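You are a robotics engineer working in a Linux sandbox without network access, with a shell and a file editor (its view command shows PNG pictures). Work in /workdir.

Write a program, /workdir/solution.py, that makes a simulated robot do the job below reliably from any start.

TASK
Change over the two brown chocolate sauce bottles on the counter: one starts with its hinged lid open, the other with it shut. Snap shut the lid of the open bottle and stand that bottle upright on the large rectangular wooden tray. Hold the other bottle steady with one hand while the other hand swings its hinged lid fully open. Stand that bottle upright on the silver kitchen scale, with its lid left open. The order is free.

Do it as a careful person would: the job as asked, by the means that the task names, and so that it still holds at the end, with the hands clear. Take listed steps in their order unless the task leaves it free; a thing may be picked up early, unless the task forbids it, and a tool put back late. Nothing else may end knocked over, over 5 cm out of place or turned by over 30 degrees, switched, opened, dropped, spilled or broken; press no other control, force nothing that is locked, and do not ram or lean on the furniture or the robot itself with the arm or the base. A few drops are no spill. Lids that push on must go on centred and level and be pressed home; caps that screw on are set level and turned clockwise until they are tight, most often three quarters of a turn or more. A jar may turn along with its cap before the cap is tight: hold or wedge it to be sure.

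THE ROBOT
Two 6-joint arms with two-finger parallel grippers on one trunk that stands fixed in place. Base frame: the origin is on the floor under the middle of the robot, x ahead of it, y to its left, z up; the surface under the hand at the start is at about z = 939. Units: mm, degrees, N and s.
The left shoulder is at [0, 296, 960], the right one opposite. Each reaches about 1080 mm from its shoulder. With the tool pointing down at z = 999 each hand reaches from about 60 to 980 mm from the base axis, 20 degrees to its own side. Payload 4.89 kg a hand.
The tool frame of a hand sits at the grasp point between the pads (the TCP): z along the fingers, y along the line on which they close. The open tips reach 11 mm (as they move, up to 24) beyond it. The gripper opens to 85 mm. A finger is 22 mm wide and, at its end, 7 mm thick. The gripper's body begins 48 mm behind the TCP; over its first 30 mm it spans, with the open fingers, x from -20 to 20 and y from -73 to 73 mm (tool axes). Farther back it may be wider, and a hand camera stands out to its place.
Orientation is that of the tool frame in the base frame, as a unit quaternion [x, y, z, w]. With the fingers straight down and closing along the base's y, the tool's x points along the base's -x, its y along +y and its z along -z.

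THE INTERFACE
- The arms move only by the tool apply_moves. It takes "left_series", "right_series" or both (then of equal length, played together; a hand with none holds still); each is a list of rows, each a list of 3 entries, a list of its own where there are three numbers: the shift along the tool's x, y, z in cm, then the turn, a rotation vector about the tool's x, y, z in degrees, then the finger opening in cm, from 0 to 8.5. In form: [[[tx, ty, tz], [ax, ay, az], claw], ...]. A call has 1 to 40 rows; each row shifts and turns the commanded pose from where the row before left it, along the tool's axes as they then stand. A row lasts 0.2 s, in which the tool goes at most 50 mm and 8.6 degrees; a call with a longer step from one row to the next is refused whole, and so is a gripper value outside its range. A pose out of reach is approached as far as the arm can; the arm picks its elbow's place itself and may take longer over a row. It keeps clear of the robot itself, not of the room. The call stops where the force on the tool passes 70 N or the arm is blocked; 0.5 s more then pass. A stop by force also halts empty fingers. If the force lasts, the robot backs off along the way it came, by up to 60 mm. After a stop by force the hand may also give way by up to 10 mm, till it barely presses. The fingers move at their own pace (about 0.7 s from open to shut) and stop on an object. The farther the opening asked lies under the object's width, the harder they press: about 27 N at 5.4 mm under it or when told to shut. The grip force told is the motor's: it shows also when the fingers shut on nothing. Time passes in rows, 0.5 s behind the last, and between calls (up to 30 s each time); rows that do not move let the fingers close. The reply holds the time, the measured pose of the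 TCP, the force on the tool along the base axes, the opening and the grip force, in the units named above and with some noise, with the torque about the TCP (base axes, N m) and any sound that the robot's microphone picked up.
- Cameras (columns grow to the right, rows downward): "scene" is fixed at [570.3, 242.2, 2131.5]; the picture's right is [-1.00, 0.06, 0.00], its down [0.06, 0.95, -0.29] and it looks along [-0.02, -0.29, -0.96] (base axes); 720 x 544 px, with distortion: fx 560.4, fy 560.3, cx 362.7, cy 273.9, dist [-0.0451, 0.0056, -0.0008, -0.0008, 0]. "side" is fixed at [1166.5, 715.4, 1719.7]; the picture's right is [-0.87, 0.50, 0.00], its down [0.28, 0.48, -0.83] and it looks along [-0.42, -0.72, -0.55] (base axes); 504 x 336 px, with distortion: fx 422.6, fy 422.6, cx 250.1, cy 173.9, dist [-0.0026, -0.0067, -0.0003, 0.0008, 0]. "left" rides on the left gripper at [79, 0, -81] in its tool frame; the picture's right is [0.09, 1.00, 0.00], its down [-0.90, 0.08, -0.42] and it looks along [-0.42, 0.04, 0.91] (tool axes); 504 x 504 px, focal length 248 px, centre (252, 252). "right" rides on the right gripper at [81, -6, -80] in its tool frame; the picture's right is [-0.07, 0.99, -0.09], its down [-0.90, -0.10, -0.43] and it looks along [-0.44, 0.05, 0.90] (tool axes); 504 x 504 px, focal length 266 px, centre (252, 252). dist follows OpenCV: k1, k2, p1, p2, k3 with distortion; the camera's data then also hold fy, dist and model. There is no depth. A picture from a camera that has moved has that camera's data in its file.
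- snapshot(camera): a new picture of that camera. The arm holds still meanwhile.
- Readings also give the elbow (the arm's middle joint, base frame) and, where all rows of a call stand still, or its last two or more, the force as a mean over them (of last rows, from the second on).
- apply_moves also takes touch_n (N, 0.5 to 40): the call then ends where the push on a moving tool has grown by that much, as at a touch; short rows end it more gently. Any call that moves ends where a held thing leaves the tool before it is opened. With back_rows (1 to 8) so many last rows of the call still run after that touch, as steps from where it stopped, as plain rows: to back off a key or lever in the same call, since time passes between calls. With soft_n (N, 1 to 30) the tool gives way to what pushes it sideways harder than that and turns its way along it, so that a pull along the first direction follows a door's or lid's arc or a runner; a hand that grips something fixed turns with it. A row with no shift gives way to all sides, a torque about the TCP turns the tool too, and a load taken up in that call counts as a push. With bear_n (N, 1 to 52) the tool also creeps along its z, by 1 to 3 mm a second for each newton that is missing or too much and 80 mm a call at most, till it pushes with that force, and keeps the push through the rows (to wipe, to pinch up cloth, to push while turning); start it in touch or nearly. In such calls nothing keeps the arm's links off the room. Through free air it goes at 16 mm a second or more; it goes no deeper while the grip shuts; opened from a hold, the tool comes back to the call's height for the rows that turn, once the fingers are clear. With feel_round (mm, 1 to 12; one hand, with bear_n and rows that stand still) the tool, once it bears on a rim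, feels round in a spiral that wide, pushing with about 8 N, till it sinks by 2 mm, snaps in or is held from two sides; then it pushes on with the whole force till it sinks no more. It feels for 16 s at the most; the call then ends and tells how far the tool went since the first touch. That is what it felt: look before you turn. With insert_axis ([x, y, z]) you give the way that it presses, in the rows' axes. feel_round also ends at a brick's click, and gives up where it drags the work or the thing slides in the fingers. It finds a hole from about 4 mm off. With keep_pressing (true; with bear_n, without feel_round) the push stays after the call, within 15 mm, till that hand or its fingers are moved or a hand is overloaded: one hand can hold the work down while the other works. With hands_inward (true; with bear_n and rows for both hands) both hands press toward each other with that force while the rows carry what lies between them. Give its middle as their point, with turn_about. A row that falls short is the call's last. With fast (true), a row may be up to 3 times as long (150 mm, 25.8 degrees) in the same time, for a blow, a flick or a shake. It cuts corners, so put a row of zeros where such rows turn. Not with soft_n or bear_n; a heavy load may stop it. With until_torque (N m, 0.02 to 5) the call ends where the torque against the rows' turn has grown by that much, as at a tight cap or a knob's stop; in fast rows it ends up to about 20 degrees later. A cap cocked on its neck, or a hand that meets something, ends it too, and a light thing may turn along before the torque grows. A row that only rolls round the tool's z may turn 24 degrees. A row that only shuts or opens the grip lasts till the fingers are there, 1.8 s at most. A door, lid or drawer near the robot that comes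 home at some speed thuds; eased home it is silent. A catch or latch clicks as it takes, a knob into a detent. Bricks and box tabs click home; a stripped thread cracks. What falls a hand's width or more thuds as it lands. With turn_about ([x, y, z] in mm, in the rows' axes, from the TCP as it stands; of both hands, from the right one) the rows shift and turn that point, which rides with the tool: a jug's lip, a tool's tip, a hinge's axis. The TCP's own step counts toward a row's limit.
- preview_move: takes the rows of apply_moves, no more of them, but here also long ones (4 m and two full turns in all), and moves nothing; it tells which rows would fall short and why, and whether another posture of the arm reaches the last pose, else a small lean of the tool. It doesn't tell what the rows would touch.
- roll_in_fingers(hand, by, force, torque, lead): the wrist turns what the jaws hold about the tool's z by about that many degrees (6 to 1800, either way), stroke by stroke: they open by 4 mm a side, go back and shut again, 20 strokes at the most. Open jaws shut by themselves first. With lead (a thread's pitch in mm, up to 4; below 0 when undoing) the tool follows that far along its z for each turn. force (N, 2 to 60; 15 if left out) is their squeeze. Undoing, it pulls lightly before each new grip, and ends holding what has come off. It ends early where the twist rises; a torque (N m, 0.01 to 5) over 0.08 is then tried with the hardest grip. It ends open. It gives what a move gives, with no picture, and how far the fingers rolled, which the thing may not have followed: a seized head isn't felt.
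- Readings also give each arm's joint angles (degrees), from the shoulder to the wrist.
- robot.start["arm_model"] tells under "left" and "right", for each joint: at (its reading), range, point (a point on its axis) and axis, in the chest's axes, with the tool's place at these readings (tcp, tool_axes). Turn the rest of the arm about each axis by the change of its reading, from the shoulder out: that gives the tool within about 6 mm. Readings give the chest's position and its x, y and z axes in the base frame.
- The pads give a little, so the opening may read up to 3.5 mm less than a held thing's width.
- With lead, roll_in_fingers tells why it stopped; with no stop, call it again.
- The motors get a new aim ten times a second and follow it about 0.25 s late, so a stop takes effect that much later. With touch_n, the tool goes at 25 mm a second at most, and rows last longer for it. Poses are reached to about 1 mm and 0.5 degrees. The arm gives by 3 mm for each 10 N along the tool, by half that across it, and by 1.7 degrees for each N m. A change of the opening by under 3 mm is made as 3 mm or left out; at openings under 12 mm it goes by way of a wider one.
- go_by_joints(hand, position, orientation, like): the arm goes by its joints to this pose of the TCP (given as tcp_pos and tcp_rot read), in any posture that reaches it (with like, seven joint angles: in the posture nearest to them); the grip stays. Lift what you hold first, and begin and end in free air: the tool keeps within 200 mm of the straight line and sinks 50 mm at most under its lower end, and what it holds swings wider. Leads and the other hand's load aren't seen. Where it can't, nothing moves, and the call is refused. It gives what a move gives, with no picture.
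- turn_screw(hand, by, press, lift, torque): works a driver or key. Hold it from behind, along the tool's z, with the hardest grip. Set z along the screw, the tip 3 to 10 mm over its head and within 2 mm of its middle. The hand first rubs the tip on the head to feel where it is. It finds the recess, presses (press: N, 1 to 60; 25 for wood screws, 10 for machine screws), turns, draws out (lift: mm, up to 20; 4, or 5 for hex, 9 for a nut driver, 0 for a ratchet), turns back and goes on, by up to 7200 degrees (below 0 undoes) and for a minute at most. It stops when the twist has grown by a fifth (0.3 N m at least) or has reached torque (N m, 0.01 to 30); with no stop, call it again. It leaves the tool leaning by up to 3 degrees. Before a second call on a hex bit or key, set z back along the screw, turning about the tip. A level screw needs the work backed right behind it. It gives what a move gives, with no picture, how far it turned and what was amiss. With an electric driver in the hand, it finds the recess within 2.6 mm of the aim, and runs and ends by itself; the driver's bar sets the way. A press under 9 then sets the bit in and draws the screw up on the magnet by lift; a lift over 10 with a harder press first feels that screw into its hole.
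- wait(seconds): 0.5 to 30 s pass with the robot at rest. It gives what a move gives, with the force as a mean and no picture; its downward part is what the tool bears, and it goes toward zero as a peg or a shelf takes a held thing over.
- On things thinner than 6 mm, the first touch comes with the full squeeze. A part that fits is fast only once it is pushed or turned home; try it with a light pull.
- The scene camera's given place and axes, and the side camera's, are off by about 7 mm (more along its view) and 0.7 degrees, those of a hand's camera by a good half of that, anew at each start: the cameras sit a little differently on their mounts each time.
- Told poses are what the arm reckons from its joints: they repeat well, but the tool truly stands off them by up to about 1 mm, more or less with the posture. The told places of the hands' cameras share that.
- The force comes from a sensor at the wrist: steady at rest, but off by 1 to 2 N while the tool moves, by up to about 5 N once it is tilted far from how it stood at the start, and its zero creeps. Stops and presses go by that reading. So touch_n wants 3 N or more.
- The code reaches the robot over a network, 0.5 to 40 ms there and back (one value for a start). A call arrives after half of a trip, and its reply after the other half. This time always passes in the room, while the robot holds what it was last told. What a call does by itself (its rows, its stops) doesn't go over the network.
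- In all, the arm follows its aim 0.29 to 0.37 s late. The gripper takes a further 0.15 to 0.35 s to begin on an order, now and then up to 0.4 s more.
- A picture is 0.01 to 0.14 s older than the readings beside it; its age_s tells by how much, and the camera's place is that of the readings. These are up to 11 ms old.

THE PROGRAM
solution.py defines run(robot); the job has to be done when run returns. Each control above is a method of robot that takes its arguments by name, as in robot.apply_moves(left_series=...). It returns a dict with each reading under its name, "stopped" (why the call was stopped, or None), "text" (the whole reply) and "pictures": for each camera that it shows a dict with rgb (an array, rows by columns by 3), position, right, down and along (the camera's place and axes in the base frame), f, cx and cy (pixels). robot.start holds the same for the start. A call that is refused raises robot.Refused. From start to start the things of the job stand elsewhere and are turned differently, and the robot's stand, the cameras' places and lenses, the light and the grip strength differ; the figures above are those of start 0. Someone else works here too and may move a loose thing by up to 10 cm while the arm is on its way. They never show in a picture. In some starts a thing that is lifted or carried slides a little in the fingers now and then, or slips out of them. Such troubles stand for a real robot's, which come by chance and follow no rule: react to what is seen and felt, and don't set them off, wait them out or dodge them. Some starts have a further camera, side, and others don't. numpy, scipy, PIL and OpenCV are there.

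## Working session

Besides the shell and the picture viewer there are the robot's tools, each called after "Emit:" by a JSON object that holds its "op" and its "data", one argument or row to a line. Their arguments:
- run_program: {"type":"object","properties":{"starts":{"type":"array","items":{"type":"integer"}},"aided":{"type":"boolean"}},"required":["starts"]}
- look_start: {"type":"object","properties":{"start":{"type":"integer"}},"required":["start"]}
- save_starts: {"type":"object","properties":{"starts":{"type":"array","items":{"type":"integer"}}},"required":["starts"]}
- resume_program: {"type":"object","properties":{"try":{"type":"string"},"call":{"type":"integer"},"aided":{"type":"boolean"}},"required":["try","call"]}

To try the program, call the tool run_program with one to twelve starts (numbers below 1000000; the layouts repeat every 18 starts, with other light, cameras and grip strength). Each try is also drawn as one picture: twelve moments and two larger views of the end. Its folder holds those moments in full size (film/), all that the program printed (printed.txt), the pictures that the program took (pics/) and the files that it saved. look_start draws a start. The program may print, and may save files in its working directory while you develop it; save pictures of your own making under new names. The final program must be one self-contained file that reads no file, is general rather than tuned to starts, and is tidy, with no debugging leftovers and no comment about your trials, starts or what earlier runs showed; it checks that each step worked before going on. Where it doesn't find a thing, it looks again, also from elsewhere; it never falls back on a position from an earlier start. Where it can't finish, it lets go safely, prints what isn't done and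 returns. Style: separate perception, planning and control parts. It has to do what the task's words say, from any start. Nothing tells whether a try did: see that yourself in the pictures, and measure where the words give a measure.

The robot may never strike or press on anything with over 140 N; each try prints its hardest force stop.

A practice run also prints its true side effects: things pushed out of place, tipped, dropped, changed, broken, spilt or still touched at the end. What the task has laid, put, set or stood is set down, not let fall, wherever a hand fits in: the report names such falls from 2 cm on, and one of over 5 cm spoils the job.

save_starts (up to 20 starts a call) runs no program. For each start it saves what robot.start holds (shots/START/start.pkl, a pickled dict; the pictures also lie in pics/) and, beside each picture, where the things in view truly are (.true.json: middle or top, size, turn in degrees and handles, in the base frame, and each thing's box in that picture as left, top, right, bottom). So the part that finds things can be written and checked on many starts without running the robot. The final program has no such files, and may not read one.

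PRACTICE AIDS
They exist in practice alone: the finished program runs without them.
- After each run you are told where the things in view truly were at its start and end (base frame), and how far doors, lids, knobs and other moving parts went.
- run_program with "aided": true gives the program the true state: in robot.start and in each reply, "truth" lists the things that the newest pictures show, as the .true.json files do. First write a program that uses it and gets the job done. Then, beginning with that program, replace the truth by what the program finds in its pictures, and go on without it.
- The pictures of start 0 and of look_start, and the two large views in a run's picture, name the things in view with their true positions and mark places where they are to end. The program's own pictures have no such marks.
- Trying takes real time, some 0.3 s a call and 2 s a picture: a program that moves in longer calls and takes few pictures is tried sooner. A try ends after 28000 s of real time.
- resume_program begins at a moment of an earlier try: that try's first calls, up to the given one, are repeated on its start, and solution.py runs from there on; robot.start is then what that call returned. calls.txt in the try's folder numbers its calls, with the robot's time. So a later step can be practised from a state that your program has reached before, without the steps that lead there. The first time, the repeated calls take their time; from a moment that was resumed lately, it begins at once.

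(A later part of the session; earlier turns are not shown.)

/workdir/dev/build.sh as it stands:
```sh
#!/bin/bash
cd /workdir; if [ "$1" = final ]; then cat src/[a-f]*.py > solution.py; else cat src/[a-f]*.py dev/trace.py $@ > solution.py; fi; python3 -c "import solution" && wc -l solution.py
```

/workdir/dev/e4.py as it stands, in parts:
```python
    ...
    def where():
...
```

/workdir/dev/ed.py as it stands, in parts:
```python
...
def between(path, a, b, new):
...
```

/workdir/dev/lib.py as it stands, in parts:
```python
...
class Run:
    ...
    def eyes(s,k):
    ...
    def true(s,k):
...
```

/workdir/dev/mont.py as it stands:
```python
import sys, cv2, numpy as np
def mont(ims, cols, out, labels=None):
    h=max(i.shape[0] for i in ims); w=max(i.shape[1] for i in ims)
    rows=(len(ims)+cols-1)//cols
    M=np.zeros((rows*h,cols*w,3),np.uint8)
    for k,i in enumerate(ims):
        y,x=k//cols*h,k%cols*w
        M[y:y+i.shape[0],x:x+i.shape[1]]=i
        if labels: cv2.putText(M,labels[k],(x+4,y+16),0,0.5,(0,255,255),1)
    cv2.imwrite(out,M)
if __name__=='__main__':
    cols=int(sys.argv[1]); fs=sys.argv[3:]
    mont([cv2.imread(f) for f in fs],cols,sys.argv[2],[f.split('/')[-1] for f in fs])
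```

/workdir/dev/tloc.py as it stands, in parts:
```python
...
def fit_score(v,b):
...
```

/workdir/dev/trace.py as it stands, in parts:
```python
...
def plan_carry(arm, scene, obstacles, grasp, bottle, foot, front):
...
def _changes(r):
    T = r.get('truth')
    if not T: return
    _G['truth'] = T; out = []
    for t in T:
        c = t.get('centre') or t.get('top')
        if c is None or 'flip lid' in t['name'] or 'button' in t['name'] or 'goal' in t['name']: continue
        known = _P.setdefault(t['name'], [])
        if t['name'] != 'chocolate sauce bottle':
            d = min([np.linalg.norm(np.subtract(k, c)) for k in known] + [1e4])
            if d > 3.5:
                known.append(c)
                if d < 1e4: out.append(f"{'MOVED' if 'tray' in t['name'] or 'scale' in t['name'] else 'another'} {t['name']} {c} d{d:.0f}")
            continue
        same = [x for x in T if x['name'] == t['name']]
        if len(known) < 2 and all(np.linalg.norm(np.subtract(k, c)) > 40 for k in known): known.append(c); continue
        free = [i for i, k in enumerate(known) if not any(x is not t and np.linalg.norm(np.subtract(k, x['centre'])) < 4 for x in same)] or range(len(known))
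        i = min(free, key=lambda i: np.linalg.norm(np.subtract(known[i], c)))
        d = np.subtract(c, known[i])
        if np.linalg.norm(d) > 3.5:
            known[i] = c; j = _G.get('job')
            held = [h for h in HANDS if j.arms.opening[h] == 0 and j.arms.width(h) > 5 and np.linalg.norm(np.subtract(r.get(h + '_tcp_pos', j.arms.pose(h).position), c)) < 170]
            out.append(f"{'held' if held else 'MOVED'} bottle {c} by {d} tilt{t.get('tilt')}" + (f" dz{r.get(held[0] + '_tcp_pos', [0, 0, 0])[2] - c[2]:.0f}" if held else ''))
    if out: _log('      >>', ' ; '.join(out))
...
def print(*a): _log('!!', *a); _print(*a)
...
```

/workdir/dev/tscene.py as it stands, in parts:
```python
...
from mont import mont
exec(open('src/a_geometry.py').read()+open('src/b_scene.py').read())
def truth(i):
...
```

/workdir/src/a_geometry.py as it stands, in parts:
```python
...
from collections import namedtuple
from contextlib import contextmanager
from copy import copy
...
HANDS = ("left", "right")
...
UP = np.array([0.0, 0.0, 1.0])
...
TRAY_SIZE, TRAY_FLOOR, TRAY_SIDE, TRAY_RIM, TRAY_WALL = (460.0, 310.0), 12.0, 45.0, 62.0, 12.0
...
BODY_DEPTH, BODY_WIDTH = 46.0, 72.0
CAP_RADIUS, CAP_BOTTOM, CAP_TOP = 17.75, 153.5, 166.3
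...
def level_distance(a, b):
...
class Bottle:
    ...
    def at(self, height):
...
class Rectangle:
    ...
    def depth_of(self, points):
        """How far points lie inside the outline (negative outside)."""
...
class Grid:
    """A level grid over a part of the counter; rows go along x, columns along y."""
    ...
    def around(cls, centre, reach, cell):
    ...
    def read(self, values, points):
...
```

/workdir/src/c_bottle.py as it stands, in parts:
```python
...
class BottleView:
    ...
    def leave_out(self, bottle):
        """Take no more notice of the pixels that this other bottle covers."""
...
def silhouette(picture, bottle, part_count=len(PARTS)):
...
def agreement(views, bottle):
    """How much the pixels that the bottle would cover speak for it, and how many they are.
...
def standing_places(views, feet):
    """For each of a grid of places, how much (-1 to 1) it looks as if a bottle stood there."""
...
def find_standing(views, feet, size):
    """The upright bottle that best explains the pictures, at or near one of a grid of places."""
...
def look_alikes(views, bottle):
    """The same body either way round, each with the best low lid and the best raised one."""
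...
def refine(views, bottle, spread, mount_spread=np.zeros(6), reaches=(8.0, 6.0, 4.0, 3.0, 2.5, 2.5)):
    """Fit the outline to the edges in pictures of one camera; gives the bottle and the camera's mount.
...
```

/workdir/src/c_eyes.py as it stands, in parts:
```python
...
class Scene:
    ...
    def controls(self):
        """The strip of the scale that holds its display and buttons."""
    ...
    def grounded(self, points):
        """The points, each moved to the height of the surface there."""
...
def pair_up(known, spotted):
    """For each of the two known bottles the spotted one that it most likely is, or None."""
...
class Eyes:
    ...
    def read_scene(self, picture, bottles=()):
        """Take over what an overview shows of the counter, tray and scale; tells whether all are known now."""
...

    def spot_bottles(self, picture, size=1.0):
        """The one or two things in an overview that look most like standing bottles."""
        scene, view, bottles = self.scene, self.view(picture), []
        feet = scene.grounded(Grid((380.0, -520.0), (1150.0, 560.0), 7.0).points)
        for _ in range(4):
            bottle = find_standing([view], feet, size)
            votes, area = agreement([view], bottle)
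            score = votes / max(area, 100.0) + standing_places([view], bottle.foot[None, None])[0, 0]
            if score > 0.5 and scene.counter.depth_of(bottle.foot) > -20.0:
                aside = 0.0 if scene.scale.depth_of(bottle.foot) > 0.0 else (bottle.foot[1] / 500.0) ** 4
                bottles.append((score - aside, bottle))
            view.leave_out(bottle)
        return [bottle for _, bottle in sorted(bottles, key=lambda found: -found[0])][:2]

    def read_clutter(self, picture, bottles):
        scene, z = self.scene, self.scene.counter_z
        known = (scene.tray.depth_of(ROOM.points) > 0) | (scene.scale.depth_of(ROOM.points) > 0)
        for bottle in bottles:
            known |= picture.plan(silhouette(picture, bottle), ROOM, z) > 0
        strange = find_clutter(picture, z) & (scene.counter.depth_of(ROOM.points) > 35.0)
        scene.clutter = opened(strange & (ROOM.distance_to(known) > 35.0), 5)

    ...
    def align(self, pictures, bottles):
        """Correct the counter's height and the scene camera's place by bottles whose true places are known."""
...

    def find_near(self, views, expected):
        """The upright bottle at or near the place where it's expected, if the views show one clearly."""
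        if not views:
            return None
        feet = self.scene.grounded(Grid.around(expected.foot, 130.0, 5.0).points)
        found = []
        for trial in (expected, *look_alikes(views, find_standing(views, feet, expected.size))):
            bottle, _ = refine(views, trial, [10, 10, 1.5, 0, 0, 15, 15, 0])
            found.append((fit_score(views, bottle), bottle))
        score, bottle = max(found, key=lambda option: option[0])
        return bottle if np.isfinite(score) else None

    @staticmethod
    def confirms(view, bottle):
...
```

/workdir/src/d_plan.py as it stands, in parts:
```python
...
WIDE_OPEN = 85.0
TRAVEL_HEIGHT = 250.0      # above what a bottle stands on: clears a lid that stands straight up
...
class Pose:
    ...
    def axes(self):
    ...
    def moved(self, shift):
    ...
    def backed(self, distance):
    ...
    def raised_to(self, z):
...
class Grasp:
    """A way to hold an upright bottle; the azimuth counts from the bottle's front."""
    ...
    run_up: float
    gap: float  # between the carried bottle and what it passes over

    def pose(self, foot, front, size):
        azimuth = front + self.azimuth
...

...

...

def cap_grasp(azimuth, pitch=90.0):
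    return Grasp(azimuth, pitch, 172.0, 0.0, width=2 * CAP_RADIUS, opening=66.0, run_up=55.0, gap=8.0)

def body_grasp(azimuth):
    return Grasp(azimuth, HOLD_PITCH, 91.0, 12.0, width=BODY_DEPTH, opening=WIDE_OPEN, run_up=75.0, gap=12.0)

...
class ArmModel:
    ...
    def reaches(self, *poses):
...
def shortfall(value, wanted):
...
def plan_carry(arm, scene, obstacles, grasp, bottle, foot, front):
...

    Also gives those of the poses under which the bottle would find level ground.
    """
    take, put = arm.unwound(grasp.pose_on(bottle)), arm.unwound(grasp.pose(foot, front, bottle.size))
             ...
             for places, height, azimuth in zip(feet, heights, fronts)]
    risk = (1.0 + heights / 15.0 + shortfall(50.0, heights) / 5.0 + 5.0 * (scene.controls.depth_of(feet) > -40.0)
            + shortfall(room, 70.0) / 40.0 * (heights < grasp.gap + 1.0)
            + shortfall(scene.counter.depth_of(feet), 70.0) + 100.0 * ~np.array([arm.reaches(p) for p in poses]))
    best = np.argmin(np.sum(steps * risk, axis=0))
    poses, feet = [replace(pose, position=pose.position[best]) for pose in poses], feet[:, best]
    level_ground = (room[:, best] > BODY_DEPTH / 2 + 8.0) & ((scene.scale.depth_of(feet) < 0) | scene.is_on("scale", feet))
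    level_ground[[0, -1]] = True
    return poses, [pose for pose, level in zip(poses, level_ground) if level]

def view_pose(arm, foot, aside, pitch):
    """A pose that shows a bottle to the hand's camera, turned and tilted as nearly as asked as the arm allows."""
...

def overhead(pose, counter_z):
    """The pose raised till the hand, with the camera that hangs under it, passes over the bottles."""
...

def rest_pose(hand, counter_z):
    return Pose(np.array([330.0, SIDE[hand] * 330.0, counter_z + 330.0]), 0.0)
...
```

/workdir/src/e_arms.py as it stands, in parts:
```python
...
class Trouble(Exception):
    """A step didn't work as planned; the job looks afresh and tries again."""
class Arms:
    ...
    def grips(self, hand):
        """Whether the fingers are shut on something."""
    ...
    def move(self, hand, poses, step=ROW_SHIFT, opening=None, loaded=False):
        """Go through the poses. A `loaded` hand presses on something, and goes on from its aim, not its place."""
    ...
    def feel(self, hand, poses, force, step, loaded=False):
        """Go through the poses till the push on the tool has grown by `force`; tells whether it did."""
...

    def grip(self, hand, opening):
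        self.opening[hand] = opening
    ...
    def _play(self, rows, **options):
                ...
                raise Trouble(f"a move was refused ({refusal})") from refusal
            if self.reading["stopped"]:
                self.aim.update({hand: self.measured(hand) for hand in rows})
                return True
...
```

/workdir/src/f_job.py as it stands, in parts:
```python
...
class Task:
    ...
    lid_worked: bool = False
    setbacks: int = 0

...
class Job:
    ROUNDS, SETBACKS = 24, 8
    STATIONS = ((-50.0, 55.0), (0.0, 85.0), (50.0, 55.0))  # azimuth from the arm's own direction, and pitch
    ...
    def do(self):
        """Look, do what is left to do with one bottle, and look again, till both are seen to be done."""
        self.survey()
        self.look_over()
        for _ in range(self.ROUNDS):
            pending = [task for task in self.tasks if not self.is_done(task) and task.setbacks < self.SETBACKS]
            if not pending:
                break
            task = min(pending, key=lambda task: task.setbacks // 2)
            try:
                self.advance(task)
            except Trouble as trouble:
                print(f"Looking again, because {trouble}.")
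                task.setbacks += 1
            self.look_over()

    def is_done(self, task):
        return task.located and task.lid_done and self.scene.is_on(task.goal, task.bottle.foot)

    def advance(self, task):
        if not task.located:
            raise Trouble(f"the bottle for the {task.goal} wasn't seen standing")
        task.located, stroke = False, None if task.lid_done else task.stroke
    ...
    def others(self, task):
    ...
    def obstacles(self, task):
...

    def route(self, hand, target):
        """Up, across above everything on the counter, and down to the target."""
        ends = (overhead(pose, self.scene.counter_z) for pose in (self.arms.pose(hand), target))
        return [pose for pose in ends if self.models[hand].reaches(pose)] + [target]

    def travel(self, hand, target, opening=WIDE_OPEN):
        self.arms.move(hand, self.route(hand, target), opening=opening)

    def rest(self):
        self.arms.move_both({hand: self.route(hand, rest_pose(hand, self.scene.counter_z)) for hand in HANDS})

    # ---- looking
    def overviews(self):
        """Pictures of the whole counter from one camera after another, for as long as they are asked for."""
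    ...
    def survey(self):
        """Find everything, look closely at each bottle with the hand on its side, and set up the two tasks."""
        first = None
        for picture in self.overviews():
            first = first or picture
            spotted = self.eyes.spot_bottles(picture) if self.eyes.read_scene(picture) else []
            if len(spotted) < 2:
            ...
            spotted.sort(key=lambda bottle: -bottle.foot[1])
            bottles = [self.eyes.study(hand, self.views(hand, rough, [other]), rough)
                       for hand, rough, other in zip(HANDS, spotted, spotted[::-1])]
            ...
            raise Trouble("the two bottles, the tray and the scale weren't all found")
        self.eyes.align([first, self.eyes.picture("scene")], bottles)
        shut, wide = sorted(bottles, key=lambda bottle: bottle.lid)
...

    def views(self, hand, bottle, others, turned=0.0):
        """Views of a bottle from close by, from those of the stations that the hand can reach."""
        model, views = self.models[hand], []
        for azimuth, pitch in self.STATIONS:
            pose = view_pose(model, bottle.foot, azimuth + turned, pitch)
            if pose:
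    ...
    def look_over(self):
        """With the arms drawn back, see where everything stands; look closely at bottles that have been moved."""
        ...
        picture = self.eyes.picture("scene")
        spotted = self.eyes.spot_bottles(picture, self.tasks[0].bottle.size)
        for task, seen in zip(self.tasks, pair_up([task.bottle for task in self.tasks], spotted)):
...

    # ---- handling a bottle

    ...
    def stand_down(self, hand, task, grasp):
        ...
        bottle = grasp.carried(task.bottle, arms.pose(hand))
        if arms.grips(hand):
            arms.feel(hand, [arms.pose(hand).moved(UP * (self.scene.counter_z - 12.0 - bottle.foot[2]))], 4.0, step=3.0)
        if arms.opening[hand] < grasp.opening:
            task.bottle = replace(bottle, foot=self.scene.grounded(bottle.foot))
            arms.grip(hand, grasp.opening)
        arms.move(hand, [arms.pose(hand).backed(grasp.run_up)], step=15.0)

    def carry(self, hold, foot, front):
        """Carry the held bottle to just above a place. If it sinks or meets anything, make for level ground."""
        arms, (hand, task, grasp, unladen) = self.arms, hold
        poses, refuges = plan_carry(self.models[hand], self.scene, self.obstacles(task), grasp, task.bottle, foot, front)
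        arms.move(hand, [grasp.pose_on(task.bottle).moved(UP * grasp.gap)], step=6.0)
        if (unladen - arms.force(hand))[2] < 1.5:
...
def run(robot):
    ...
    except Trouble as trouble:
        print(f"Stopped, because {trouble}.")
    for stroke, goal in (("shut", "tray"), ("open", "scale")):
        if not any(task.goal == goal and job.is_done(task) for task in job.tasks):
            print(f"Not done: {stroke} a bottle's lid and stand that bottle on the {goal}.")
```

```bash
cd /workdir && python3 - <<'E'
import sys; sys.path.insert(0,'dev'); from ed import *
between('src/c_eyes.py','    def align(','    def find_near','''    def align(self, bottles):
        """Correct the counter's height and the scene camera's place by bottles whose true places are known."""
        self.scene.counter_z += np.mean([(bottle.foot - self.scene.grounded(bottle.foot))[2] for bottle in bottles])
        picture = self.picture("scene")
        view, reach = self.view(picture), int(0.04 * picture.focal[0])
        expected = np.float32(np.max([silhouette(picture, bottle) for bottle in bottles], axis=0))
        votes = cv2.matchTemplate(np.pad(np.float32((view.likeness - 0.3) * view.seen), reach), expected, cv2.TM_CCORR)
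        if votes.max() > 0.05 * expected.sum():
            shift = np.array(np.unravel_index(np.argmax(votes), votes.shape))[::-1] - reach
            depth = (bottles[0].at(CAP_TOP / 2) - picture.position) @ picture.axes[:, 2]
            self.mounts["scene"] = np.append(-shift * depth / picture.focal, np.zeros(4))

''')
E
cat > dev/talign.py <<'E'
exec(open('/workdir/dev/lib.py').read())
for d in sorted(glob.glob('/workdir/runs/'+sys.argv[1])):
    r=Run(d); k=[i for i,s in enumerate(r.shots) if s['cam']=='scene' and s['step']=='look_over'][0]
    e=r.eyes(k); old=e.mounts.pop('scene',None); T=r.shots[k]['truth']
    B=r.true(k); z=e.scene.counter_z; t=time.time(); e.align(B); t=time.time()-t; e.scene.counter_z=z
    pan=[t['top'] for t in T if t['name']=='kitchen scale pan'][0]; tray=[t['centre'] for t in T if t['name']=='wooden tray'][0]
    out=[]; s0=copy(e.scene)
    for m in (np.zeros(6),old,e.mounts['scene']):
        e.scene=copy(s0); e.mounts['scene']=m; e.read_scene(e.picture('scene'),B)
        out.append(f'{(e.scene.pan-pan)[:2].round()} {(e.scene.tray.centre-tray)[:2]}')
    print(r.name,' | '.join(out),f'{t:.1f}s')
E
python3 dev/talign.py '01[23]_*'
```

```text
12_0 [-6. -4.] [-12.   0.] | [ 3. -4.] [-3.  0.] | [ 3. -4.] [-3.  0.] 0.1s
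12_10 [-11.  -6.] [ -7. -11.] | [1. 6.] [ 2. -2.] | [4. 3.] [2. 1.] 0.0s
12_12 [4. 0.] [10. 10.] | [-2.  0.] [ 4. 10.] | [-5.  0.] [ 4. 13.] 0.0s
12_14 [8. 5.] [6. 9.] | [-1. -1.] [-3.  3.] | [2. 2.] [0. 3.] 0.0s
12_2 [-6. -2.] [-7. -1.] | [3. 1.] [-1. -1.] | [ 3. -2.] [-4. -1.] 0.1s
12_3 [ -3. -17.] [-7. -9.] | [ 6. -8.] [ 2. -3.] | [ 3. -5.] [-1.  0.] 0.1s
12_9 [-6. -4.] [-6.  3.] | [-0. -4.] [-3.  3.] | [-3. -4.] [-3.  3.] 0.0s
13_11 [ -6. -13.] [ -7. -11.] | [-0. -7.] [ 2. -5.] | [-0. -7.] [-1. -5.] 0.0s
13_12 [4. 0.] [10. 10.] | [-2.  0.] [ 4. 10.] | [-5.  3.] [ 4. 13.] 0.0s
13_13 [-21.   4.] [-19.   3.] | [-0. -5.] [ 2. -6.] | [-3. -2.] [-4.  0.] 0.0s
13_15 [12.  9.] [17.  6.] | [3. 0.] [11.  0.] | [3. 1.] [11.  0.] 0.1s
13_16 [17. -8.] [  9. -13.] | [14. -5.] [  9. -10.] | [14. -5.] [  6. -10.] 0.0s
13_17 [-6. -6.] [2. 4.] | [-3. -3.] [8. 7.] | [-6. -3.] [5. 7.] 0.0s
13_20 [3. 9.] [5. 8.] | [6. 1.] [11. -1.] | [6. 1.] [ 8. -1.] 0.1s
13_23 [10.  8.] [10. 11.] | [10. 23.] [10. 20.] | [1. 5.] [4. 5.] 0.0s
13_26 [ 6. -1.] [18. -4.] | [ 3. -1.] [15. -7.] | [ 3. -1.] [15. -7.] 0.0s
```

```bash
cd /workdir && cp -r src src_v3 && python3 - <<'E'
import sys; sys.path.insert(0,'dev'); from ed import *
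# arms
sub('src/e_arms.py','''            if self.reading["stopped"]:
''','''            if "out of reach" in self.reading["text"]:
                raise Trouble("a pose was out of reach")
            if self.reading["stopped"]:
''')
# plan
sub('src/d_plan.py','''    gap: float  # between the carried bottle and what it passes over
''','''    gap: float    # between the carried bottle and what it passes over
    strip: float  # how far the loosened fingers slide down to come free of rims
''')
sub('src/d_plan.py','''Grasp(azimuth, pitch, 172.0, 0.0, width=2 * CAP_RADIUS, opening=66.0, run_up=55.0, gap=8.0)''',
 '''Grasp(azimuth, pitch, 169.0, 0.0, width=2 * CAP_RADIUS, opening=66.0, run_up=58.0, gap=8.0, strip=5.0)''')
sub('src/d_plan.py','''run_up=75.0, gap=12.0)''','''run_up=75.0, gap=12.0, strip=0.0)''')
between('src/d_plan.py','    risk = (1.0 + heights','    poses, feet = [replace','''    risk = (1.0 + heights / 15.0 + shortfall(50.0, heights) / 5.0 + 5.0 * (scene.controls.depth_of(feet) > -40.0)
            + shortfall(room, 70.0) / 40.0 * (heights < grasp.gap + 1.0)
            + shortfall(scene.counter.depth_of(feet), 70.0) + shortfall(300.0, np.abs(feet[..., 1])) / 30.0)
    costs = np.where(arm.reaches(*poses), np.sum(steps * risk, axis=0), np.inf)
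    best = np.argmin(costs)
    if np.isinf(costs[best]):
        return None
''')
sub('src/d_plan.py','''    Also gives those of the poses under which the bottle would find level ground.
''','''    Also gives those of the poses under which the bottle would find level ground. None if no way is in reach.
''')
# eyes
between('src/c_eyes.py','    def spot_bottles','    def read_clutter','''    def spot_bottles(self, picture, size=1.0, on_goals=False):
        """The one or two things in an overview that look most like bottles standing on the counter (or a goal)."""
        scene, view, bottles = self.scene, self.view(picture), []
        feet = scene.grounded(Grid((380.0, -520.0), (1150.0, 560.0), 7.0).points)
        for _ in range(5):
            bottle = find_standing([view], feet, size)
            votes, area = agreement([view], bottle)
            score = votes / max(area, 100.0) + standing_places([view], bottle.foot[None, None])[0, 0]
            in_tray, on_scale = scene.tray.depth_of(bottle.foot), scene.scale.depth_of(bottle.foot)
            if score > 0.5 and on_goals and (in_tray > TRAY_WALL + BODY_DEPTH / 2 or on_scale > 0.0):
                bottles.append((score, bottle))
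            elif score > 0.5 and max(in_tray, on_scale) < -5.0 and scene.counter.depth_of(bottle.foot) > -20.0:
                bottles.append((score - (bottle.foot[1] / 500.0) ** 4, bottle))
            view.leave_out(bottle)
        return [bottle for _, bottle in sorted(bottles, key=lambda found: -found[0])][:2]

''')
between('src/c_eyes.py','    def find_near','    @staticmethod','''    def find_near(self, views, expected):
        """The upright bottle at, or else near, the place where it's expected, if the views show one clearly."""
        for reach in (25.0, 130.0) if views else ():
            feet = self.scene.grounded(Grid.around(expected.foot, reach, 5.0).points)
            trials = (expected, *look_alikes(views, find_standing(views, feet, expected.size)))
            fits = [refine(views, trial, [10, 10, 1.5, 0, 0, 15, 15, 0])[0] for trial in trials]
            scores = [fit_score(views, bottle) for bottle in fits]
            if np.isfinite(max(scores)):
                return fits[np.argmax(scores)]
        return None

''')
# job
sub('src/f_job.py','    setbacks: int = 0','    tries: int = 0')
sub('src/f_job.py','ROUNDS, SETBACKS = 24, 8','ROUNDS, TRIES = 30, 10')
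between('src/f_job.py','''        self.survey()
        self.look_over()''','    def is_done','''        self.survey()
        for _ in range(self.ROUNDS):
            try:
                self.look_over()
                pending = [task for task in self.tasks if not self.is_done(task) and task.tries < self.TRIES]
                if not pending:
                    return
                self.advance(min(pending, key=lambda task: task.tries // 2))
            except Trouble as trouble:
                print(f"Looking again, because {trouble}.")

''')
sub('src/f_job.py','''    def advance(self, task):
''','''    def advance(self, task):
        task.tries += 1
''')
between('src/f_job.py','    def route(','    def rest(','''    def route(self, hand, target):
        """Up, across above everything on the counter, and down to the target."""
        ends = (overhead(self.models[hand], pose, self.scene.counter_z) for pose in (self.arms.pose(hand), target))
        return [*filter(None, ends), target]

    def travel(self, hand, target, opening=WIDE_OPEN):
        if not self.models[hand].reaches(target):
            raise Trouble(f"the {hand} hand can't reach its aim")
        self.arms.move(hand, self.route(hand, target), opening=opening)

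''')
between('src/d_plan.py','def overhead(','def rest_pose','''def overhead(arm, pose, counter_z):
    """A pose in reach above this one, from which the hand and the camera under it pass over the bottles."""
    z = counter_z + TRAVEL_HEIGHT + 2.0 * shortfall(pose.pitch, 40.0)
    return next(filter(arm.reaches, (pose.backed(back).raised_to(z) for back in (0.0, 40.0, 80.0))), None)


''')
sub('src/f_job.py','''        first = None
        for picture in self.overviews():
            first = first or picture
''','''        for picture in self.overviews():
''')
sub('src/f_job.py','self.eyes.align([first, self.eyes.picture("scene")], bottles)','self.eyes.align(bottles)')
between('src/f_job.py','''        spotted = self.eyes.spot_bottles(picture, self.tasks[0]''','    # ---- handling','''        believed = [task.bottle for task in self.tasks]
        self.eyes.read_scene(picture, believed)
        spotted = pair_up(believed, self.eyes.spot_bottles(picture, believed[0].size, on_goals=True))
        for task, seen in zip(self.tasks, spotted):
            elsewhere = [seen.foot] if seen and level_distance(seen.foot, task.bottle.foot) > 25.0 else []
            if elsewhere or not task.located:
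                task.located = any(self.locate(task, foot) for foot in (task.bottle.foot, *elsewhere))
        self.eyes.read_clutter(picture, [task.bottle for task in self.tasks])

    def locate(self, task, foot):
        """Look for the task's bottle from close by round a place; tells whether it was found."""
        hands = sorted(HANDS, key=lambda hand: level_distance(foot, self.models[hand].base))
        views = self.views(hands[0], foot, self.others(task), turned=(0.0, 0.0, 20.0, -20.0)[task.tries % 4])
        bottle = self.eyes.find_near(views, replace(task.bottle, foot=foot))
        task.bottle = bottle or task.bottle
        return bottle is not None

''')
sub('src/f_job.py','''        hands = sorted(HANDS, key=lambda hand: level_distance(foot, self.models[hand].base))
        views = self.views(hands[0],''','''        hand = min(HANDS, key=lambda hand: level_distance(foot, self.models[hand].base))
        views = self.views(hand,''')
sub('src/f_job.py','self.views(hand, rough, [other])','self.views(hand, rough.foot, [other])')
sub('src/f_job.py','''    def views(self, hand, bottle, others, turned=0.0):
        """Views of a bottle from close by''','''    def views(self, hand, foot, others, turned=0.0):
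        """Views of a bottle's place from close by''')
sub('src/f_job.py','view_pose(model, bottle.foot,','view_pose(model, foot,')
sub('src/f_job.py','''        poses, refuges = plan_carry(self.models[hand], self.scene, self.obstacles(task), grasp, task.bottle, foot, front)
''','''        way = plan_carry(self.models[hand], self.scene, self.obstacles(task), grasp, task.bottle, foot, front)
        if not way:
            raise Trouble("no way to carry the bottle was in reach")
        poses, refuges = way
''')
sub('src/f_job.py','''        print(f"Stopped, because {trouble}.")
''','''        print(f"Stopped, because {trouble}.")
    with suppress(Trouble):
        job.rest()
''')
sub('src/a_geometry.py','import contextmanager','import contextmanager, suppress')
sub('dev/trace.py','''foot, front)
    F = np''','''foot, front)
    if not r: return r
    F = np''')
E
dev/build.sh; python3 dev/tloc.py 12 13 2>&1 | tail -8; cat dev/tloc.py
```

```text
1600 solution.py
188 12_2 26 380.0 [0.81, 0.59, 0.84] 0.95
57 12_9 19 267.0 [0.6, 0.68, 0.78] 0.83
46 13_23 33 270.0 [0.76, 0.63, 0.65] 0.6
210 12_0 48 360.0 [0.88, 0.71, 0.87] 0.06
94 13_17 4 390.0 [0.71, 0.73, 0.76] 0.14
224 13_13 31 371.0 [0.9, 0.69, 0.83] 0.2
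275 12_9 4 479.0 [0.87, 0.84, 0.88] 0.21
76 groups; mean [ 0.1 -0.  -1.   0.3 -0. ] sd [0.6 0.7 1.2 1.1 1.4] max [2.2 2.  3.8 3.4 3.1]
exec(open('/workdir/dev/lib.py').read())
def groups(r,steps=('locate','survey')):
    g=[]
    for k,s in enumerate(r.shots):
        if s['cam'] in HANDS and s['step'] in steps:
            if g and g[-1][-1]==k-1 and r.shots[k-1]['cam']==s['cam']: g[-1].append(k)
            else: g.append([k])
    return g
def setup(r,g):
    cam=r.shots[g[0]]['cam']; T=r.true(g[-1]); tcp=np.array(r.shots[g[-1]]['read'][cam+'_tcp_pos'])
    if not T: return None
    p=pose_of(r.shots[g[-1]]['read'],cam); aim=tcp+heading(p.azimuth)*(120*np.tan(np.radians(.8*(90-p.pitch))))
    t=min(T,key=lambda b:level_distance(b.foot,aim)); views=[]
    for k in g:
        e=r.eyes(k); e.mounts=r.shots[-1]['mounts']; e.scene.counter_z=r.shots[-1]['z']
        views.append(e.view(e.picture(cam),[b for b in T if b is not t]))
    if abs(t.foot[2]-e.scene.counter_z-8)>16: return None
    return e,views,t
_fs=fit_score; FS=[]
def fit_score(v,b):
    x=_fs(v,b); FS.append((x,b,[round(h/max(c,1),2) for h,c in (edge_support(w,b) for w in v)])); return x
if __name__=='__main__':
  M=[]
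  ims=[];lab=[];n=0;E=[]
  for d in sorted(sum((glob.glob(f'/workdir/runs/{int(a):03d}_*') for a in sys.argv[1:]),[])):
    r=Run(d); seen=set()
    for g in groups(r):
        x=setup(r,g)
        if not x: continue
        e,views,t=x; key=(len(g),tuple(t.foot//8))
        if key in seen: continue
        seen.add(key); n+=1
        FS.clear(); b=e.find_near(views,Bottle(t.foot+[20,-15,0],turn(2,t.front+77),70.,0.993))
        bad=b is None or level_distance(b.foot,t.foot)>3 or abs(wrap(b.front-t.front))>6 or abs(b.lid-t.lid)>6
        ok=lambda b: abs(wrap(b.front-t.front))<15 and abs(b.lid-t.lid)<10
        good=max([f for f in FS if ok(f[1])] or [(-999,0,[0])],key=lambda f:f[0]); M.append((round(good[0]-max([f[0] for f in FS if not ok(f[1])]+[-200])) if np.isfinite(good[0]) else -999,r.name,g[0],np.round(good[0]),[float(x) for x in good[2]],round(float(sum(label_votes(v,t) for v in views)),2)))
        if bad:
            print(r.name,g,b and (b.foot-t.foot,round(wrap(b.front-t.front)),round(b.lid),t.lid))
            for k,v in zip(g,views): ims+=[draw(r.rgb(k),v,b or t,size=200),draw(r.rgb(k),v,t,size=200,layer=True)]; lab+=[f'{r.name}:{k}','']
        else: E.append([*(b.at(166.3)-t.at(166.3)),wrap(b.front-t.front),b.lid-t.lid])
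  for m in sorted(M)[:5]+sorted(M,key=lambda m:min(m[4]))[:3]+sorted(M,key=lambda m:m[5])[:4]: print(*m)
  print(n,'groups; mean',np.mean(E,0),'sd',np.std(E,0),'max',np.abs(E).max(0))
  if ims: mont(ims[:48],8,'v/a.png',lab)
```

```bash
cd /workdir && python3 - <<'E'
import sys; sys.path.insert(0,'dev'); from ed import *
between('src/f_job.py','''        if arms.grips(hand):
            arms.feel(hand, [arms.pose(hand).moved(UP * (self''','''        if arms.opening[hand] <''','''        if arms.grips(hand):
            arms.lower(hand, bottle.foot[2] - self.scene.counter_z + 12.0, force=4.0)
        if arms.grips(hand) and grasp.strip:
            arms.grip(hand, grasp.width + 8.0)
            arms.lower(hand, grasp.strip, force=8.0)
''')
sub('src/e_arms.py','''    def grip(self, hand, opening):''','''    def lower(self, hand, depth, force):
        return self.feel(hand, [self.pose(hand).moved(-depth * UP)], force, step=3.0)

    def grip(self, hand, opening):''')
E
for o in 35,-25 -30,55 90,40; do sed "s/\[20,-15,0\]/[$o,0]/" dev/tloc.py > /tmp/t_$o.py; (python3 /tmp/t_$o.py 13 | grep -E "^13_|groups" > /tmp/o_$o) & done; wait; tail -n 12 /tmp/o_*
```

```text
==> /tmp/o_-30,55 <==
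42 groups; mean [ 0.1 -0.1 -1.1  0.4  0.2] sd [0.6 0.8 1.3 1.1 1.4] max [1.6 2.  3.8 3.1 3. ]

==> /tmp/o_35,-25 <==
42 groups; mean [ 0.1 -0.1 -1.1  0.4  0.2] sd [0.6 0.8 1.3 1.1 1.4] max [1.6 2.  3.8 3.1 3. ]

==> /tmp/o_90,40 <==
13_12 [1, 2, 3] (array([ 3.9,  0.5, -2. ]), 20, 20, 20.8)
13_15 [1, 2, 3] (array([ 6.2,  0.8, -4. ]), -148, 20, -0.0)
13_16 [1, 2, 3] (array([ 5.5,  0.7, -2.6]), -157, 21, -0.0)
42 groups; mean [ 0.2 -0.1 -0.9  0.3  0. ] sd [0.6 0.8 1.3 1.1 1.5] max [1.6 2.  3.8 3.1 3.1]
```

```bash
cd /workdir && python3 - <<'E'
import sys; sys.path.insert(0,'dev'); from ed import *
sub('src/c_eyes.py','''            scores = [fit_score(views, bottle) for bottle in fits]
            if np.isfinite(max(scores)):
                return fits[np.argmax(scores)]
''','''            score, bottle = max(((fit_score(views, fit), fit) for fit in fits), key=lambda option: option[0])
            if np.isfinite(score) and level_distance(bottle.foot, expected.foot) < 1.5 * reach:
                return bottle
''')
E
for o in 20,-15 90,40; do sed "s/\[20,-15,0\]/[$o,0]/" dev/tloc.py > /tmp/t_$o.py; (python3 /tmp/t_$o.py 13 | grep -E "^13_|groups" > /tmp/o_$o) & done; wait; tail -n 12 /tmp/o_20* /tmp/o_90*; dev/build.sh; sed -i "s/if c is None or 'flip lid'/if c is None or 'clear lid' in t['name'] or 'paper cup' in t['name'] or 'flip lid'/" dev/trace.py; dev/build.sh
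```

```text
==> /tmp/o_20,-15 <==
42 groups; mean [ 0.1 -0.1 -1.1  0.4  0.1] sd [0.6 0.8 1.3 1.1 1.4] max [1.6 2.  3.8 3.1 3.1]

==> /tmp/o_90,40 <==
42 groups; mean [ 0.1 -0.1 -1.1  0.4  0.1] sd [0.6 0.8 1.3 1.1 1.4] max [1.6 2.  3.8 3.1 3. ]
1606 solution.py
1606 solution.py
```

Emit:
{"op": "run_program", "data": {
  "starts": [17,13,40,41,43,44,45,46],
  "aided": true
}}

```text
start 17: the program ran to its end; ended at 240 s after 99 calls; force stops 0; side effects: none; picture: runs/018_start17/film.png
truly, at the start (base frame, mm): second chocolate sauce bottle flip lid middle [730.0, -37.0, 1119.0], turned to 150.0 degrees (shut 0.0, open 150.0); chocolate sauce bottle middle [693.0, -39.0, 1028.0], turned -87.0 degrees; wooden tray middle [1007.0, -32.0, 976.0], turned -165.0 degrees; chocolate sauce bottle middle [578.0, 77.0, 1028.0], turned 36.0 degrees; chocolate sauce bottle flip lid middle [578.0, 77.0, 1116.0], turned to -0.0 degrees (shut 0.0, open 150.0); kitchen scale pan top [682.0, 336.0, 963.0], turned -87.0 degrees; kitchen scale tare button middle [580.0, 276.0, 964.0], slid to -0.0 (shut 0.0, open 2.0)
truly, at the end (base frame, mm): second chocolate sauce bottle flip lid middle [1009.0, -27.0, 1125.0], turned to -0.0 degrees (shut 0.0, open 150.0); chocolate sauce bottle middle [1009.0, -27.0, 1037.0], turned 21.0 degrees; wooden tray middle [1007.0, -32.0, 976.0], turned -165.0 degrees; chocolate sauce bottle middle [676.0, 329.0, 1046.0], turned -8.0 degrees; chocolate sauce bottle flip lid middle [681.0, 366.0, 1137.0], turned to 150.0 degrees (shut 0.0, open 150.0); kitchen scale tare button middle [580.0, 276.0, 964.0], slid to -0.0 (shut 0.0, open 2.0)
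truly, parts that move: second chocolate sauce bottle flip lid turns from 0 (shut) to 150 (open) degrees: 150 at the start, -0 to 150 on the way, -0 at the end; chocolate sauce bottle flip lid turns from 0 (shut) to 150 (open) degrees: -0 at the start, -0 to 150 on the way, 150 at the end; kitchen scale tare button slides from 0 (shut) to 2 (open) mm: -0 at the start, -0 to -0 on the way, -0 at the end

start 13: the program ran to its end; ended at 335 s after 157 calls; force stops 0; side effects: none; picture: runs/018_start13/film.png
truly, at the start (base frame, mm): second chocolate sauce bottle flip lid middle [600.0, -139.0, 1119.0], turned to 150.0 degrees (shut 0.0, open 150.0); chocolate sauce bottle middle [584.0, -173.0, 1028.0], turned -26.0 degrees; wooden tray middle [926.0, -145.0, 976.0], turned 95.0 degrees; chocolate sauce bottle middle [529.0, -41.0, 1028.0], turned -9.0 degrees; chocolate sauce bottle flip lid middle [530.0, -39.0, 1124.0], turned to 24.0 degrees (shut 0.0, open 150.0); kitchen scale pan top [706.0, 220.0, 963.0], turned -89.0 degrees; kitchen scale tare button middle [603.0, 162.0, 964.0], slid to -0.0 (shut 0.0, open 2.0)
truly, at the end (base frame, mm): second chocolate sauce bottle flip lid middle [927.0, -148.0, 1125.0], turned to -0.0 degrees (shut 0.0, open 150.0); chocolate sauce bottle middle [926.0, -148.0, 1037.0], turned 21.0 degrees; wooden tray middle [926.0, -145.0, 976.0], turned 95.0 degrees; chocolate sauce bottle middle [706.0, 219.0, 1046.0], turned -20.0 degrees; chocolate sauce bottle flip lid middle [718.0, 254.0, 1137.0], turned to 150.0 degrees (shut 0.0, open 150.0); kitchen scale pan top [706.0, 220.0, 963.0], turned -89.0 degrees; kitchen scale tare button middle [603.0, 162.0, 964.0], slid to -0.0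 (shut 0.0, open 2.0)
truly, parts that move: second chocolate sauce bottle flip lid turns from 0 (shut) to 150 (open) degrees: 150 at the start, -0 to 150 on the way, -0 at the end; chocolate sauce bottle flip lid turns from 0 (shut) to 150 (open) degrees: 24 at the start, 24 to 150 on the way, 150 at the end; kitchen scale tare button slides from 0 (shut) to 2 (open) mm: -0 at the start, -0 to -0 on the way, -0 at the end; top counter chest drawer slides from 0 (shut) to 475 (open) mm: 0 at the start, 0 to 0 on the way, 0 at the end
Looking again, because the bottle slipped or touched something.
Looking again, because the bottle's weight wasn't felt.
Looking again, because the bottle's weight wasn't felt.

start 40: the program ran to its end; ended at 274 s after 129 calls; force stops 0; side effects: none; picture: runs/018_start40/film.png
truly, at the start (base frame, mm): second chocolate sauce bottle flip lid middle [542.0, -162.0, 1110.0], turned to 150.0 degrees (shut 0.0, open 150.0); chocolate sauce bottle middle [579.0, -160.0, 1019.0], turned 93.0 degrees; wooden tray middle [916.0, -103.0, 967.0], turned 95.0 degrees; chocolate sauce bottle middle [602.0, 96.0, 1019.0], turned -11.0 degrees; chocolate sauce bottle flip lid middle [603.0, 98.0, 1114.0], turned to 22.1 degrees (shut 0.0, open 150.0); kitchen scale pan top [624.0, 301.0, 954.0], turned -85.0 degrees; kitchen scale tare button middle [525.0, 238.0, 955.0], slid to -0.0 (shut 0.0, open 2.0); kitchen scale middle [606.0, 300.0, 945.0], turned -85.0 degrees
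truly, at the end (base frame, mm): second chocolate sauce bottle flip lid middle [924.0, -101.0, 1116.0], turned to -0.0 degrees (shut 0.0, open 150.0); chocolate sauce bottle middle [924.0, -100.0, 1028.0], turned 22.0 degrees; wooden tray middle [916.0, -103.0, 967.0], turned 95.0 degrees; chocolate sauce bottle middle [625.0, 304.0, 1037.0], turned -11.0 degrees; chocolate sauce bottle flip lid middle [632.0, 341.0, 1128.0], turned to 150.0 degrees (shut 0.0, open 150.0); kitchen scale pan top [624.0, 301.0, 954.0], turned -85.0 degrees; kitchen scale tare button middle [525.0, 238.0, 955.0], slid to -0.0 (shut 0.0, open 2.0); kitchen scale middle [606.0, 300.0, 945.0], turned -85.0 degrees
truly, parts that move: second chocolate sauce bottle flip lid turns from 0 (shut) to 150 (open) degrees: 150 at the start, -0 to 150 on the way, -0 at the end; chocolate sauce bottle flip lid turns from 0 (shut) to 150 (open) degrees: 22.1 at the start, 21.9 to 150 on the way, 150 at the end; kitchen scale tare button slides from 0 (shut) to 2 (open) mm: -0 at the start, -0 to -0 on the way, -0 at the end
Looking again, because the bottle slipped or touched something.
Looking again, because the bottle slipped or touched something.

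start 41: the program ran to its end; ended at 242 s after 103 calls; force stops 0; side effects: none; picture: runs/018_start41/film.png
truly, at the start (base frame, mm): second chocolate sauce bottle flip lid middle [511.0, -263.0, 1116.0], turned to 138.9 degrees (shut 0.0, open 150.0); chocolate sauce bottle middle [543.0, -248.0, 1022.0], turned 115.0 degrees; wooden tray middle [930.0, -174.0, 969.0], turned 87.0 degrees; chocolate sauce bottle middle [572.0, -136.0, 1022.0], turned 106.0 degrees; chocolate sauce bottle flip lid middle [573.0, -136.0, 1109.0], turned to -0.0 degrees (shut 0.0, open 150.0); kitchen scale pan top [651.0, 199.0, 956.0], turned -87.0 degrees; kitchen scale tare button middle [551.0, 139.0, 958.0], slid to -0.0 (shut 0.0, open 2.0)
truly, at the end (base frame, mm): second chocolate sauce bottle flip lid middle [931.0, -171.0, 1118.0], turned to -0.0 degrees (shut 0.0, open 150.0); chocolate sauce bottle middle [931.0, -170.0, 1031.0], turned 19.0 degrees; wooden tray middle [930.0, -174.0, 969.0], turned 87.0 degrees; chocolate sauce bottle middle [645.0, 201.0, 1040.0], turned -19.0 degrees; chocolate sauce bottle flip lid middle [658.0, 237.0, 1131.0], turned to 150.0 degrees (shut 0.0, open 150.0); kitchen scale pan top [651.0, 199.0, 956.0], turned -87.0 degrees; kitchen scale tare button middle [551.0, 139.0, 958.0], slid to -0.0 (shut 0.0, open 2.0)
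truly, parts that move: second chocolate sauce bottle flip lid turns from 0 (shut) to 150 (open) degrees: 138.9 at the start, -0 to 139 on the way, -0 at the end; chocolate sauce bottle flip lid turns from 0 (shut) to 150 (open) degrees: -0 at the start, -0 to 150 on the way, 150 at the end; kitchen scale tare button slides from 0 (shut) to 2 (open) mm: -0 at the start, -0 to -0 on the way, -0 at the end

start 43: the program ran to its end; ended at 415 s after 194 calls; force stops 0; side effects: none; picture: runs/018_start43/film.png
truly, at the start (base frame, mm): second chocolate sauce bottle flip lid middle [681.0, -237.0, 1111.0], turned to 143.0 degrees (shut 0.0, open 150.0); chocolate sauce bottle middle [675.0, -201.0, 1018.0], turned -171.0 degrees; wooden tray middle [959.0, -208.0, 966.0], turned 177.0 degrees; chocolate sauce bottle middle [535.0, 15.0, 1018.0], turned 70.0 degrees; chocolate sauce bottle flip lid middle [535.0, 15.0, 1105.0], turned to -0.0 degrees (shut 0.0, open 150.0); kitchen scale pan top [689.0, 246.0, 953.0], turned -93.0 degrees; kitchen scale tare button middle [583.0, 195.0, 954.0], slid to -0.0 (shut 0.0, open 2.0)
truly, at the end (base frame, mm): second chocolate sauce bottle flip lid middle [847.0, -210.0, 1114.0], turned to -0.0 degrees (shut 0.0, open 150.0); chocolate sauce bottle middle [847.0, -210.0, 1027.0], turned 25.0 degrees; wooden tray middle [959.0, -208.0, 966.0], turned 177.0 degrees; chocolate sauce bottle middle [697.0, 243.0, 1036.0], turned -20.0 degrees; chocolate sauce bottle flip lid middle [710.0, 278.0, 1127.0], turned to 150.0 degrees (shut 0.0, open 150.0); kitchen scale pan top [689.0, 246.0, 953.0], turned -93.0 degrees; kitchen scale tare button middle [583.0, 195.0, 954.0], slid to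 -0.0 (shut 0.0, open 2.0)
truly, parts that move: second chocolate sauce bottle flip lid turns from 0 (shut) to 150 (open) degrees: 143 at the start, -0 to 143 on the way, -0 at the end; chocolate sauce bottle flip lid turns from 0 (shut) to 150 (open) degrees: -0 at the start, -0 to 150 on the way, 150 at the end; kitchen scale tare button slides from 0 (shut) to 2 (open) mm: -0 at the start, -0 to -0 on the way, -0 at the end
Looking again, because the bottle slipped or touched something.
Looking again, because the bottle's weight wasn't felt.
Looking again, because the bottle slipped or touched something.
Looking again, because the bottle's weight wasn't felt.
Looking again, because the bottle slipped or touched something.
Looking again, because the bottle slipped or touched something.

start 44: the program ran to its end; ended at 274 s after 121 calls; force stops 0; side effects: none; picture: runs/018_start44/film.png
truly, at the start (base frame, mm): second chocolate sauce bottle flip lid middle [537.0, -181.0, 1123.0], turned to 145.5 degrees (shut 0.0, open 150.0); chocolate sauce bottle middle [509.0, -204.0, 1030.0], turned -50.0 degrees; wooden tray middle [919.0, -99.0, 978.0], turned -6.0 degrees; chocolate sauce bottle middle [465.0, 96.0, 1030.0], turned -167.0 degrees; chocolate sauce bottle flip lid middle [465.0, 94.0, 1125.0], turned to 22.1 degrees (shut 0.0, open 150.0); kitchen scale pan top [682.0, 310.0, 965.0], turned -95.0 degrees; kitchen scale tare button middle [574.0, 264.0, 966.0], slid to -0.0 (shut 0.0, open 2.0)
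truly, at the end (base frame, mm): second chocolate sauce bottle flip lid middle [924.0, -105.0, 1127.0], turned to -0.0 degrees (shut 0.0, open 150.0); chocolate sauce bottle middle [924.0, -104.0, 1039.0], turned 19.0 degrees; wooden tray middle [919.0, -99.0, 978.0], turned -6.0 degrees; chocolate sauce bottle middle [682.0, 307.0, 1048.0], turned -9.0 degrees; chocolate sauce bottle flip lid middle [688.0, 344.0, 1139.0], turned to 150.0 degrees (shut 0.0, open 150.0); kitchen scale pan top [682.0, 310.0, 965.0], turned -95.0 degrees; kitchen scale tare button middle [574.0, 264.0, 966.0], slid to -0.0 (shut 0.0, open 2.0)
truly, parts that move: second chocolate sauce bottle flip lid turns from 0 (shut) to 150 (open) degrees: 145.5 at the start, -0 to 145.5 on the way, -0 at the end; chocolate sauce bottle flip lid turns from 0 (shut) to 150 (open) degrees: 22.1 at the start, 5.1 to 150 on the way, 150 at the end; kitchen scale tare button slides from 0 (shut) to 2 (open) mm: -0 at the start, -0 to -0 on the way, -0 at the end; top counter chest drawer slides from 0 (shut) to 475 (open) mm: 0 at the start, 0 to 0 on the way, 0 at the end; second counter chest drawer slides from 0 (shut) to 475 (open) mm: 0 at the start, 0 to 0 on the way, 0 at the end
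Looking again, because the bottle slipped or touched something.

start 45: the program ran to its end; ended at 251 s after 103 calls; force stops 0; side effects: none; picture: runs/018_start45/film.png
truly, at the start (base frame, mm): second chocolate sauce bottle flip lid middle [779.0, -163.0, 1111.0], turned to 150.0 degrees (shut 0.0, open 150.0); chocolate sauce bottle middle [743.0, -156.0, 1020.0], turned -102.0 degrees; wooden tray middle [1042.0, -208.0, 968.0], turned -91.0 degrees; chocolate sauce bottle middle [666.0, -105.0, 1020.0], turned 87.0 degrees; chocolate sauce bottle flip lid middle [664.0, -105.0, 1115.0], turned to 20.7 degrees (shut 0.0, open 150.0); kitchen scale pan top [787.0, 217.0, 955.0], turned -96.0 degrees
truly, at the end (base frame, mm): second chocolate sauce bottle flip lid middle [1036.0, -219.0, 1117.0], turned to -0.0 degrees (shut 0.0, open 150.0); chocolate sauce bottle middle [1036.0, -218.0, 1029.0], turned 11.0 degrees; wooden tray middle [1042.0, -208.0, 968.0], turned -91.0 degrees; chocolate sauce bottle middle [783.0, 218.0, 1038.0], turned -22.0 degrees; chocolate sauce bottle flip lid middle [798.0, 253.0, 1129.0], turned to 150.0 degrees (shut 0.0, open 150.0); kitchen scale pan top [787.0, 217.0, 955.0], turned -96.0 degrees
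truly, parts that move: second chocolate sauce bottle flip lid turns from 0 (shut) to 150 (open) degrees: 150 at the start, -0 to 150 on the way, -0 at the end; chocolate sauce bottle flip lid turns from 0 (shut) to 150 (open) degrees: 20.7 at the start, 20.5 to 150 on the way, 150 at the end; kitchen scale tare button slides from 0 (shut) to 2 (open) mm: -0 at the start, -0 to -0 on the way, -0 at the end; top counter chest drawer slides from 0 (shut) to 475 (open) mm: 0 at the start, 0 to 0 on the way, 0 at the end; second counter chest drawer slides from 0 (shut) to 475 (open) mm: 0 at the start, 0 to 0 on the way, 0 at the end

start 46: the program ran to its end; ended at 246 s after 102 calls; force stops 0; side effects: none; picture: runs/018_start46/film.png
truly, at the start (base frame, mm): second chocolate sauce bottle flip lid middle [622.0, -196.0, 1124.0], turned to 141.8 degrees (shut 0.0, open 150.0); chocolate sauce bottle middle [639.0, -228.0, 1030.0], turned 29.0 degrees; wooden tray middle [944.0, -110.0, 978.0], turned 177.0 degrees; chocolate sauce bottle middle [561.0, 17.0, 1030.0], turned -130.0 degrees; chocolate sauce bottle flip lid middle [562.0, 17.0, 1122.0], turned to 11.5 degrees (shut 0.0, open 150.0); kitchen scale pan top [651.0, 300.0, 965.0], turned -87.0 degrees; kitchen scale tare button middle [551.0, 239.0, 966.0], slid to -0.0 (shut 0.0, open 2.0)
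truly, at the end (base frame, mm): second chocolate sauce bottle flip lid middle [949.0, -106.0, 1127.0], turned to -0.0 degrees (shut 0.0, open 150.0); chocolate sauce bottle middle [949.0, -105.0, 1039.0], turned 20.0 degrees; wooden tray middle [944.0, -110.0, 978.0], turned 177.0 degrees; chocolate sauce bottle middle [656.0, 298.0, 1048.0], turned -9.0 degrees; chocolate sauce bottle flip lid middle [662.0, 335.0, 1140.0], turned to 150.0 degrees (shut 0.0, open 150.0); kitchen scale pan top [651.0, 300.0, 965.0], turned -87.0 degrees; kitchen scale tare button middle [551.0, 239.0, 966.0], slid to -0.0 (shut 0.0, open 2.0); kitchen scale middle [633.0, 299.0, 956.0], turned -87.0 degrees
truly, parts that move: second chocolate sauce bottle flip lid turns from 0 (shut) to 150 (open) degrees: 141.8 at the start, -0 to 141.8 on the way, -0 at the end; chocolate sauce bottle flip lid turns from 0 (shut) to 150 (open) degrees: 11.5 at the start, 11.4 to 150 on the way, 150 at the end; kitchen scale tare button slides from 0 (shut) to 2 (open) mm: -0 at the start, -0 to -0 on the way, -0 at the end; top counter chest drawer slides from 0 (shut) to 475 (open) mm: 0 at the start, 0 to 0 on the way, 0 at the end
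```

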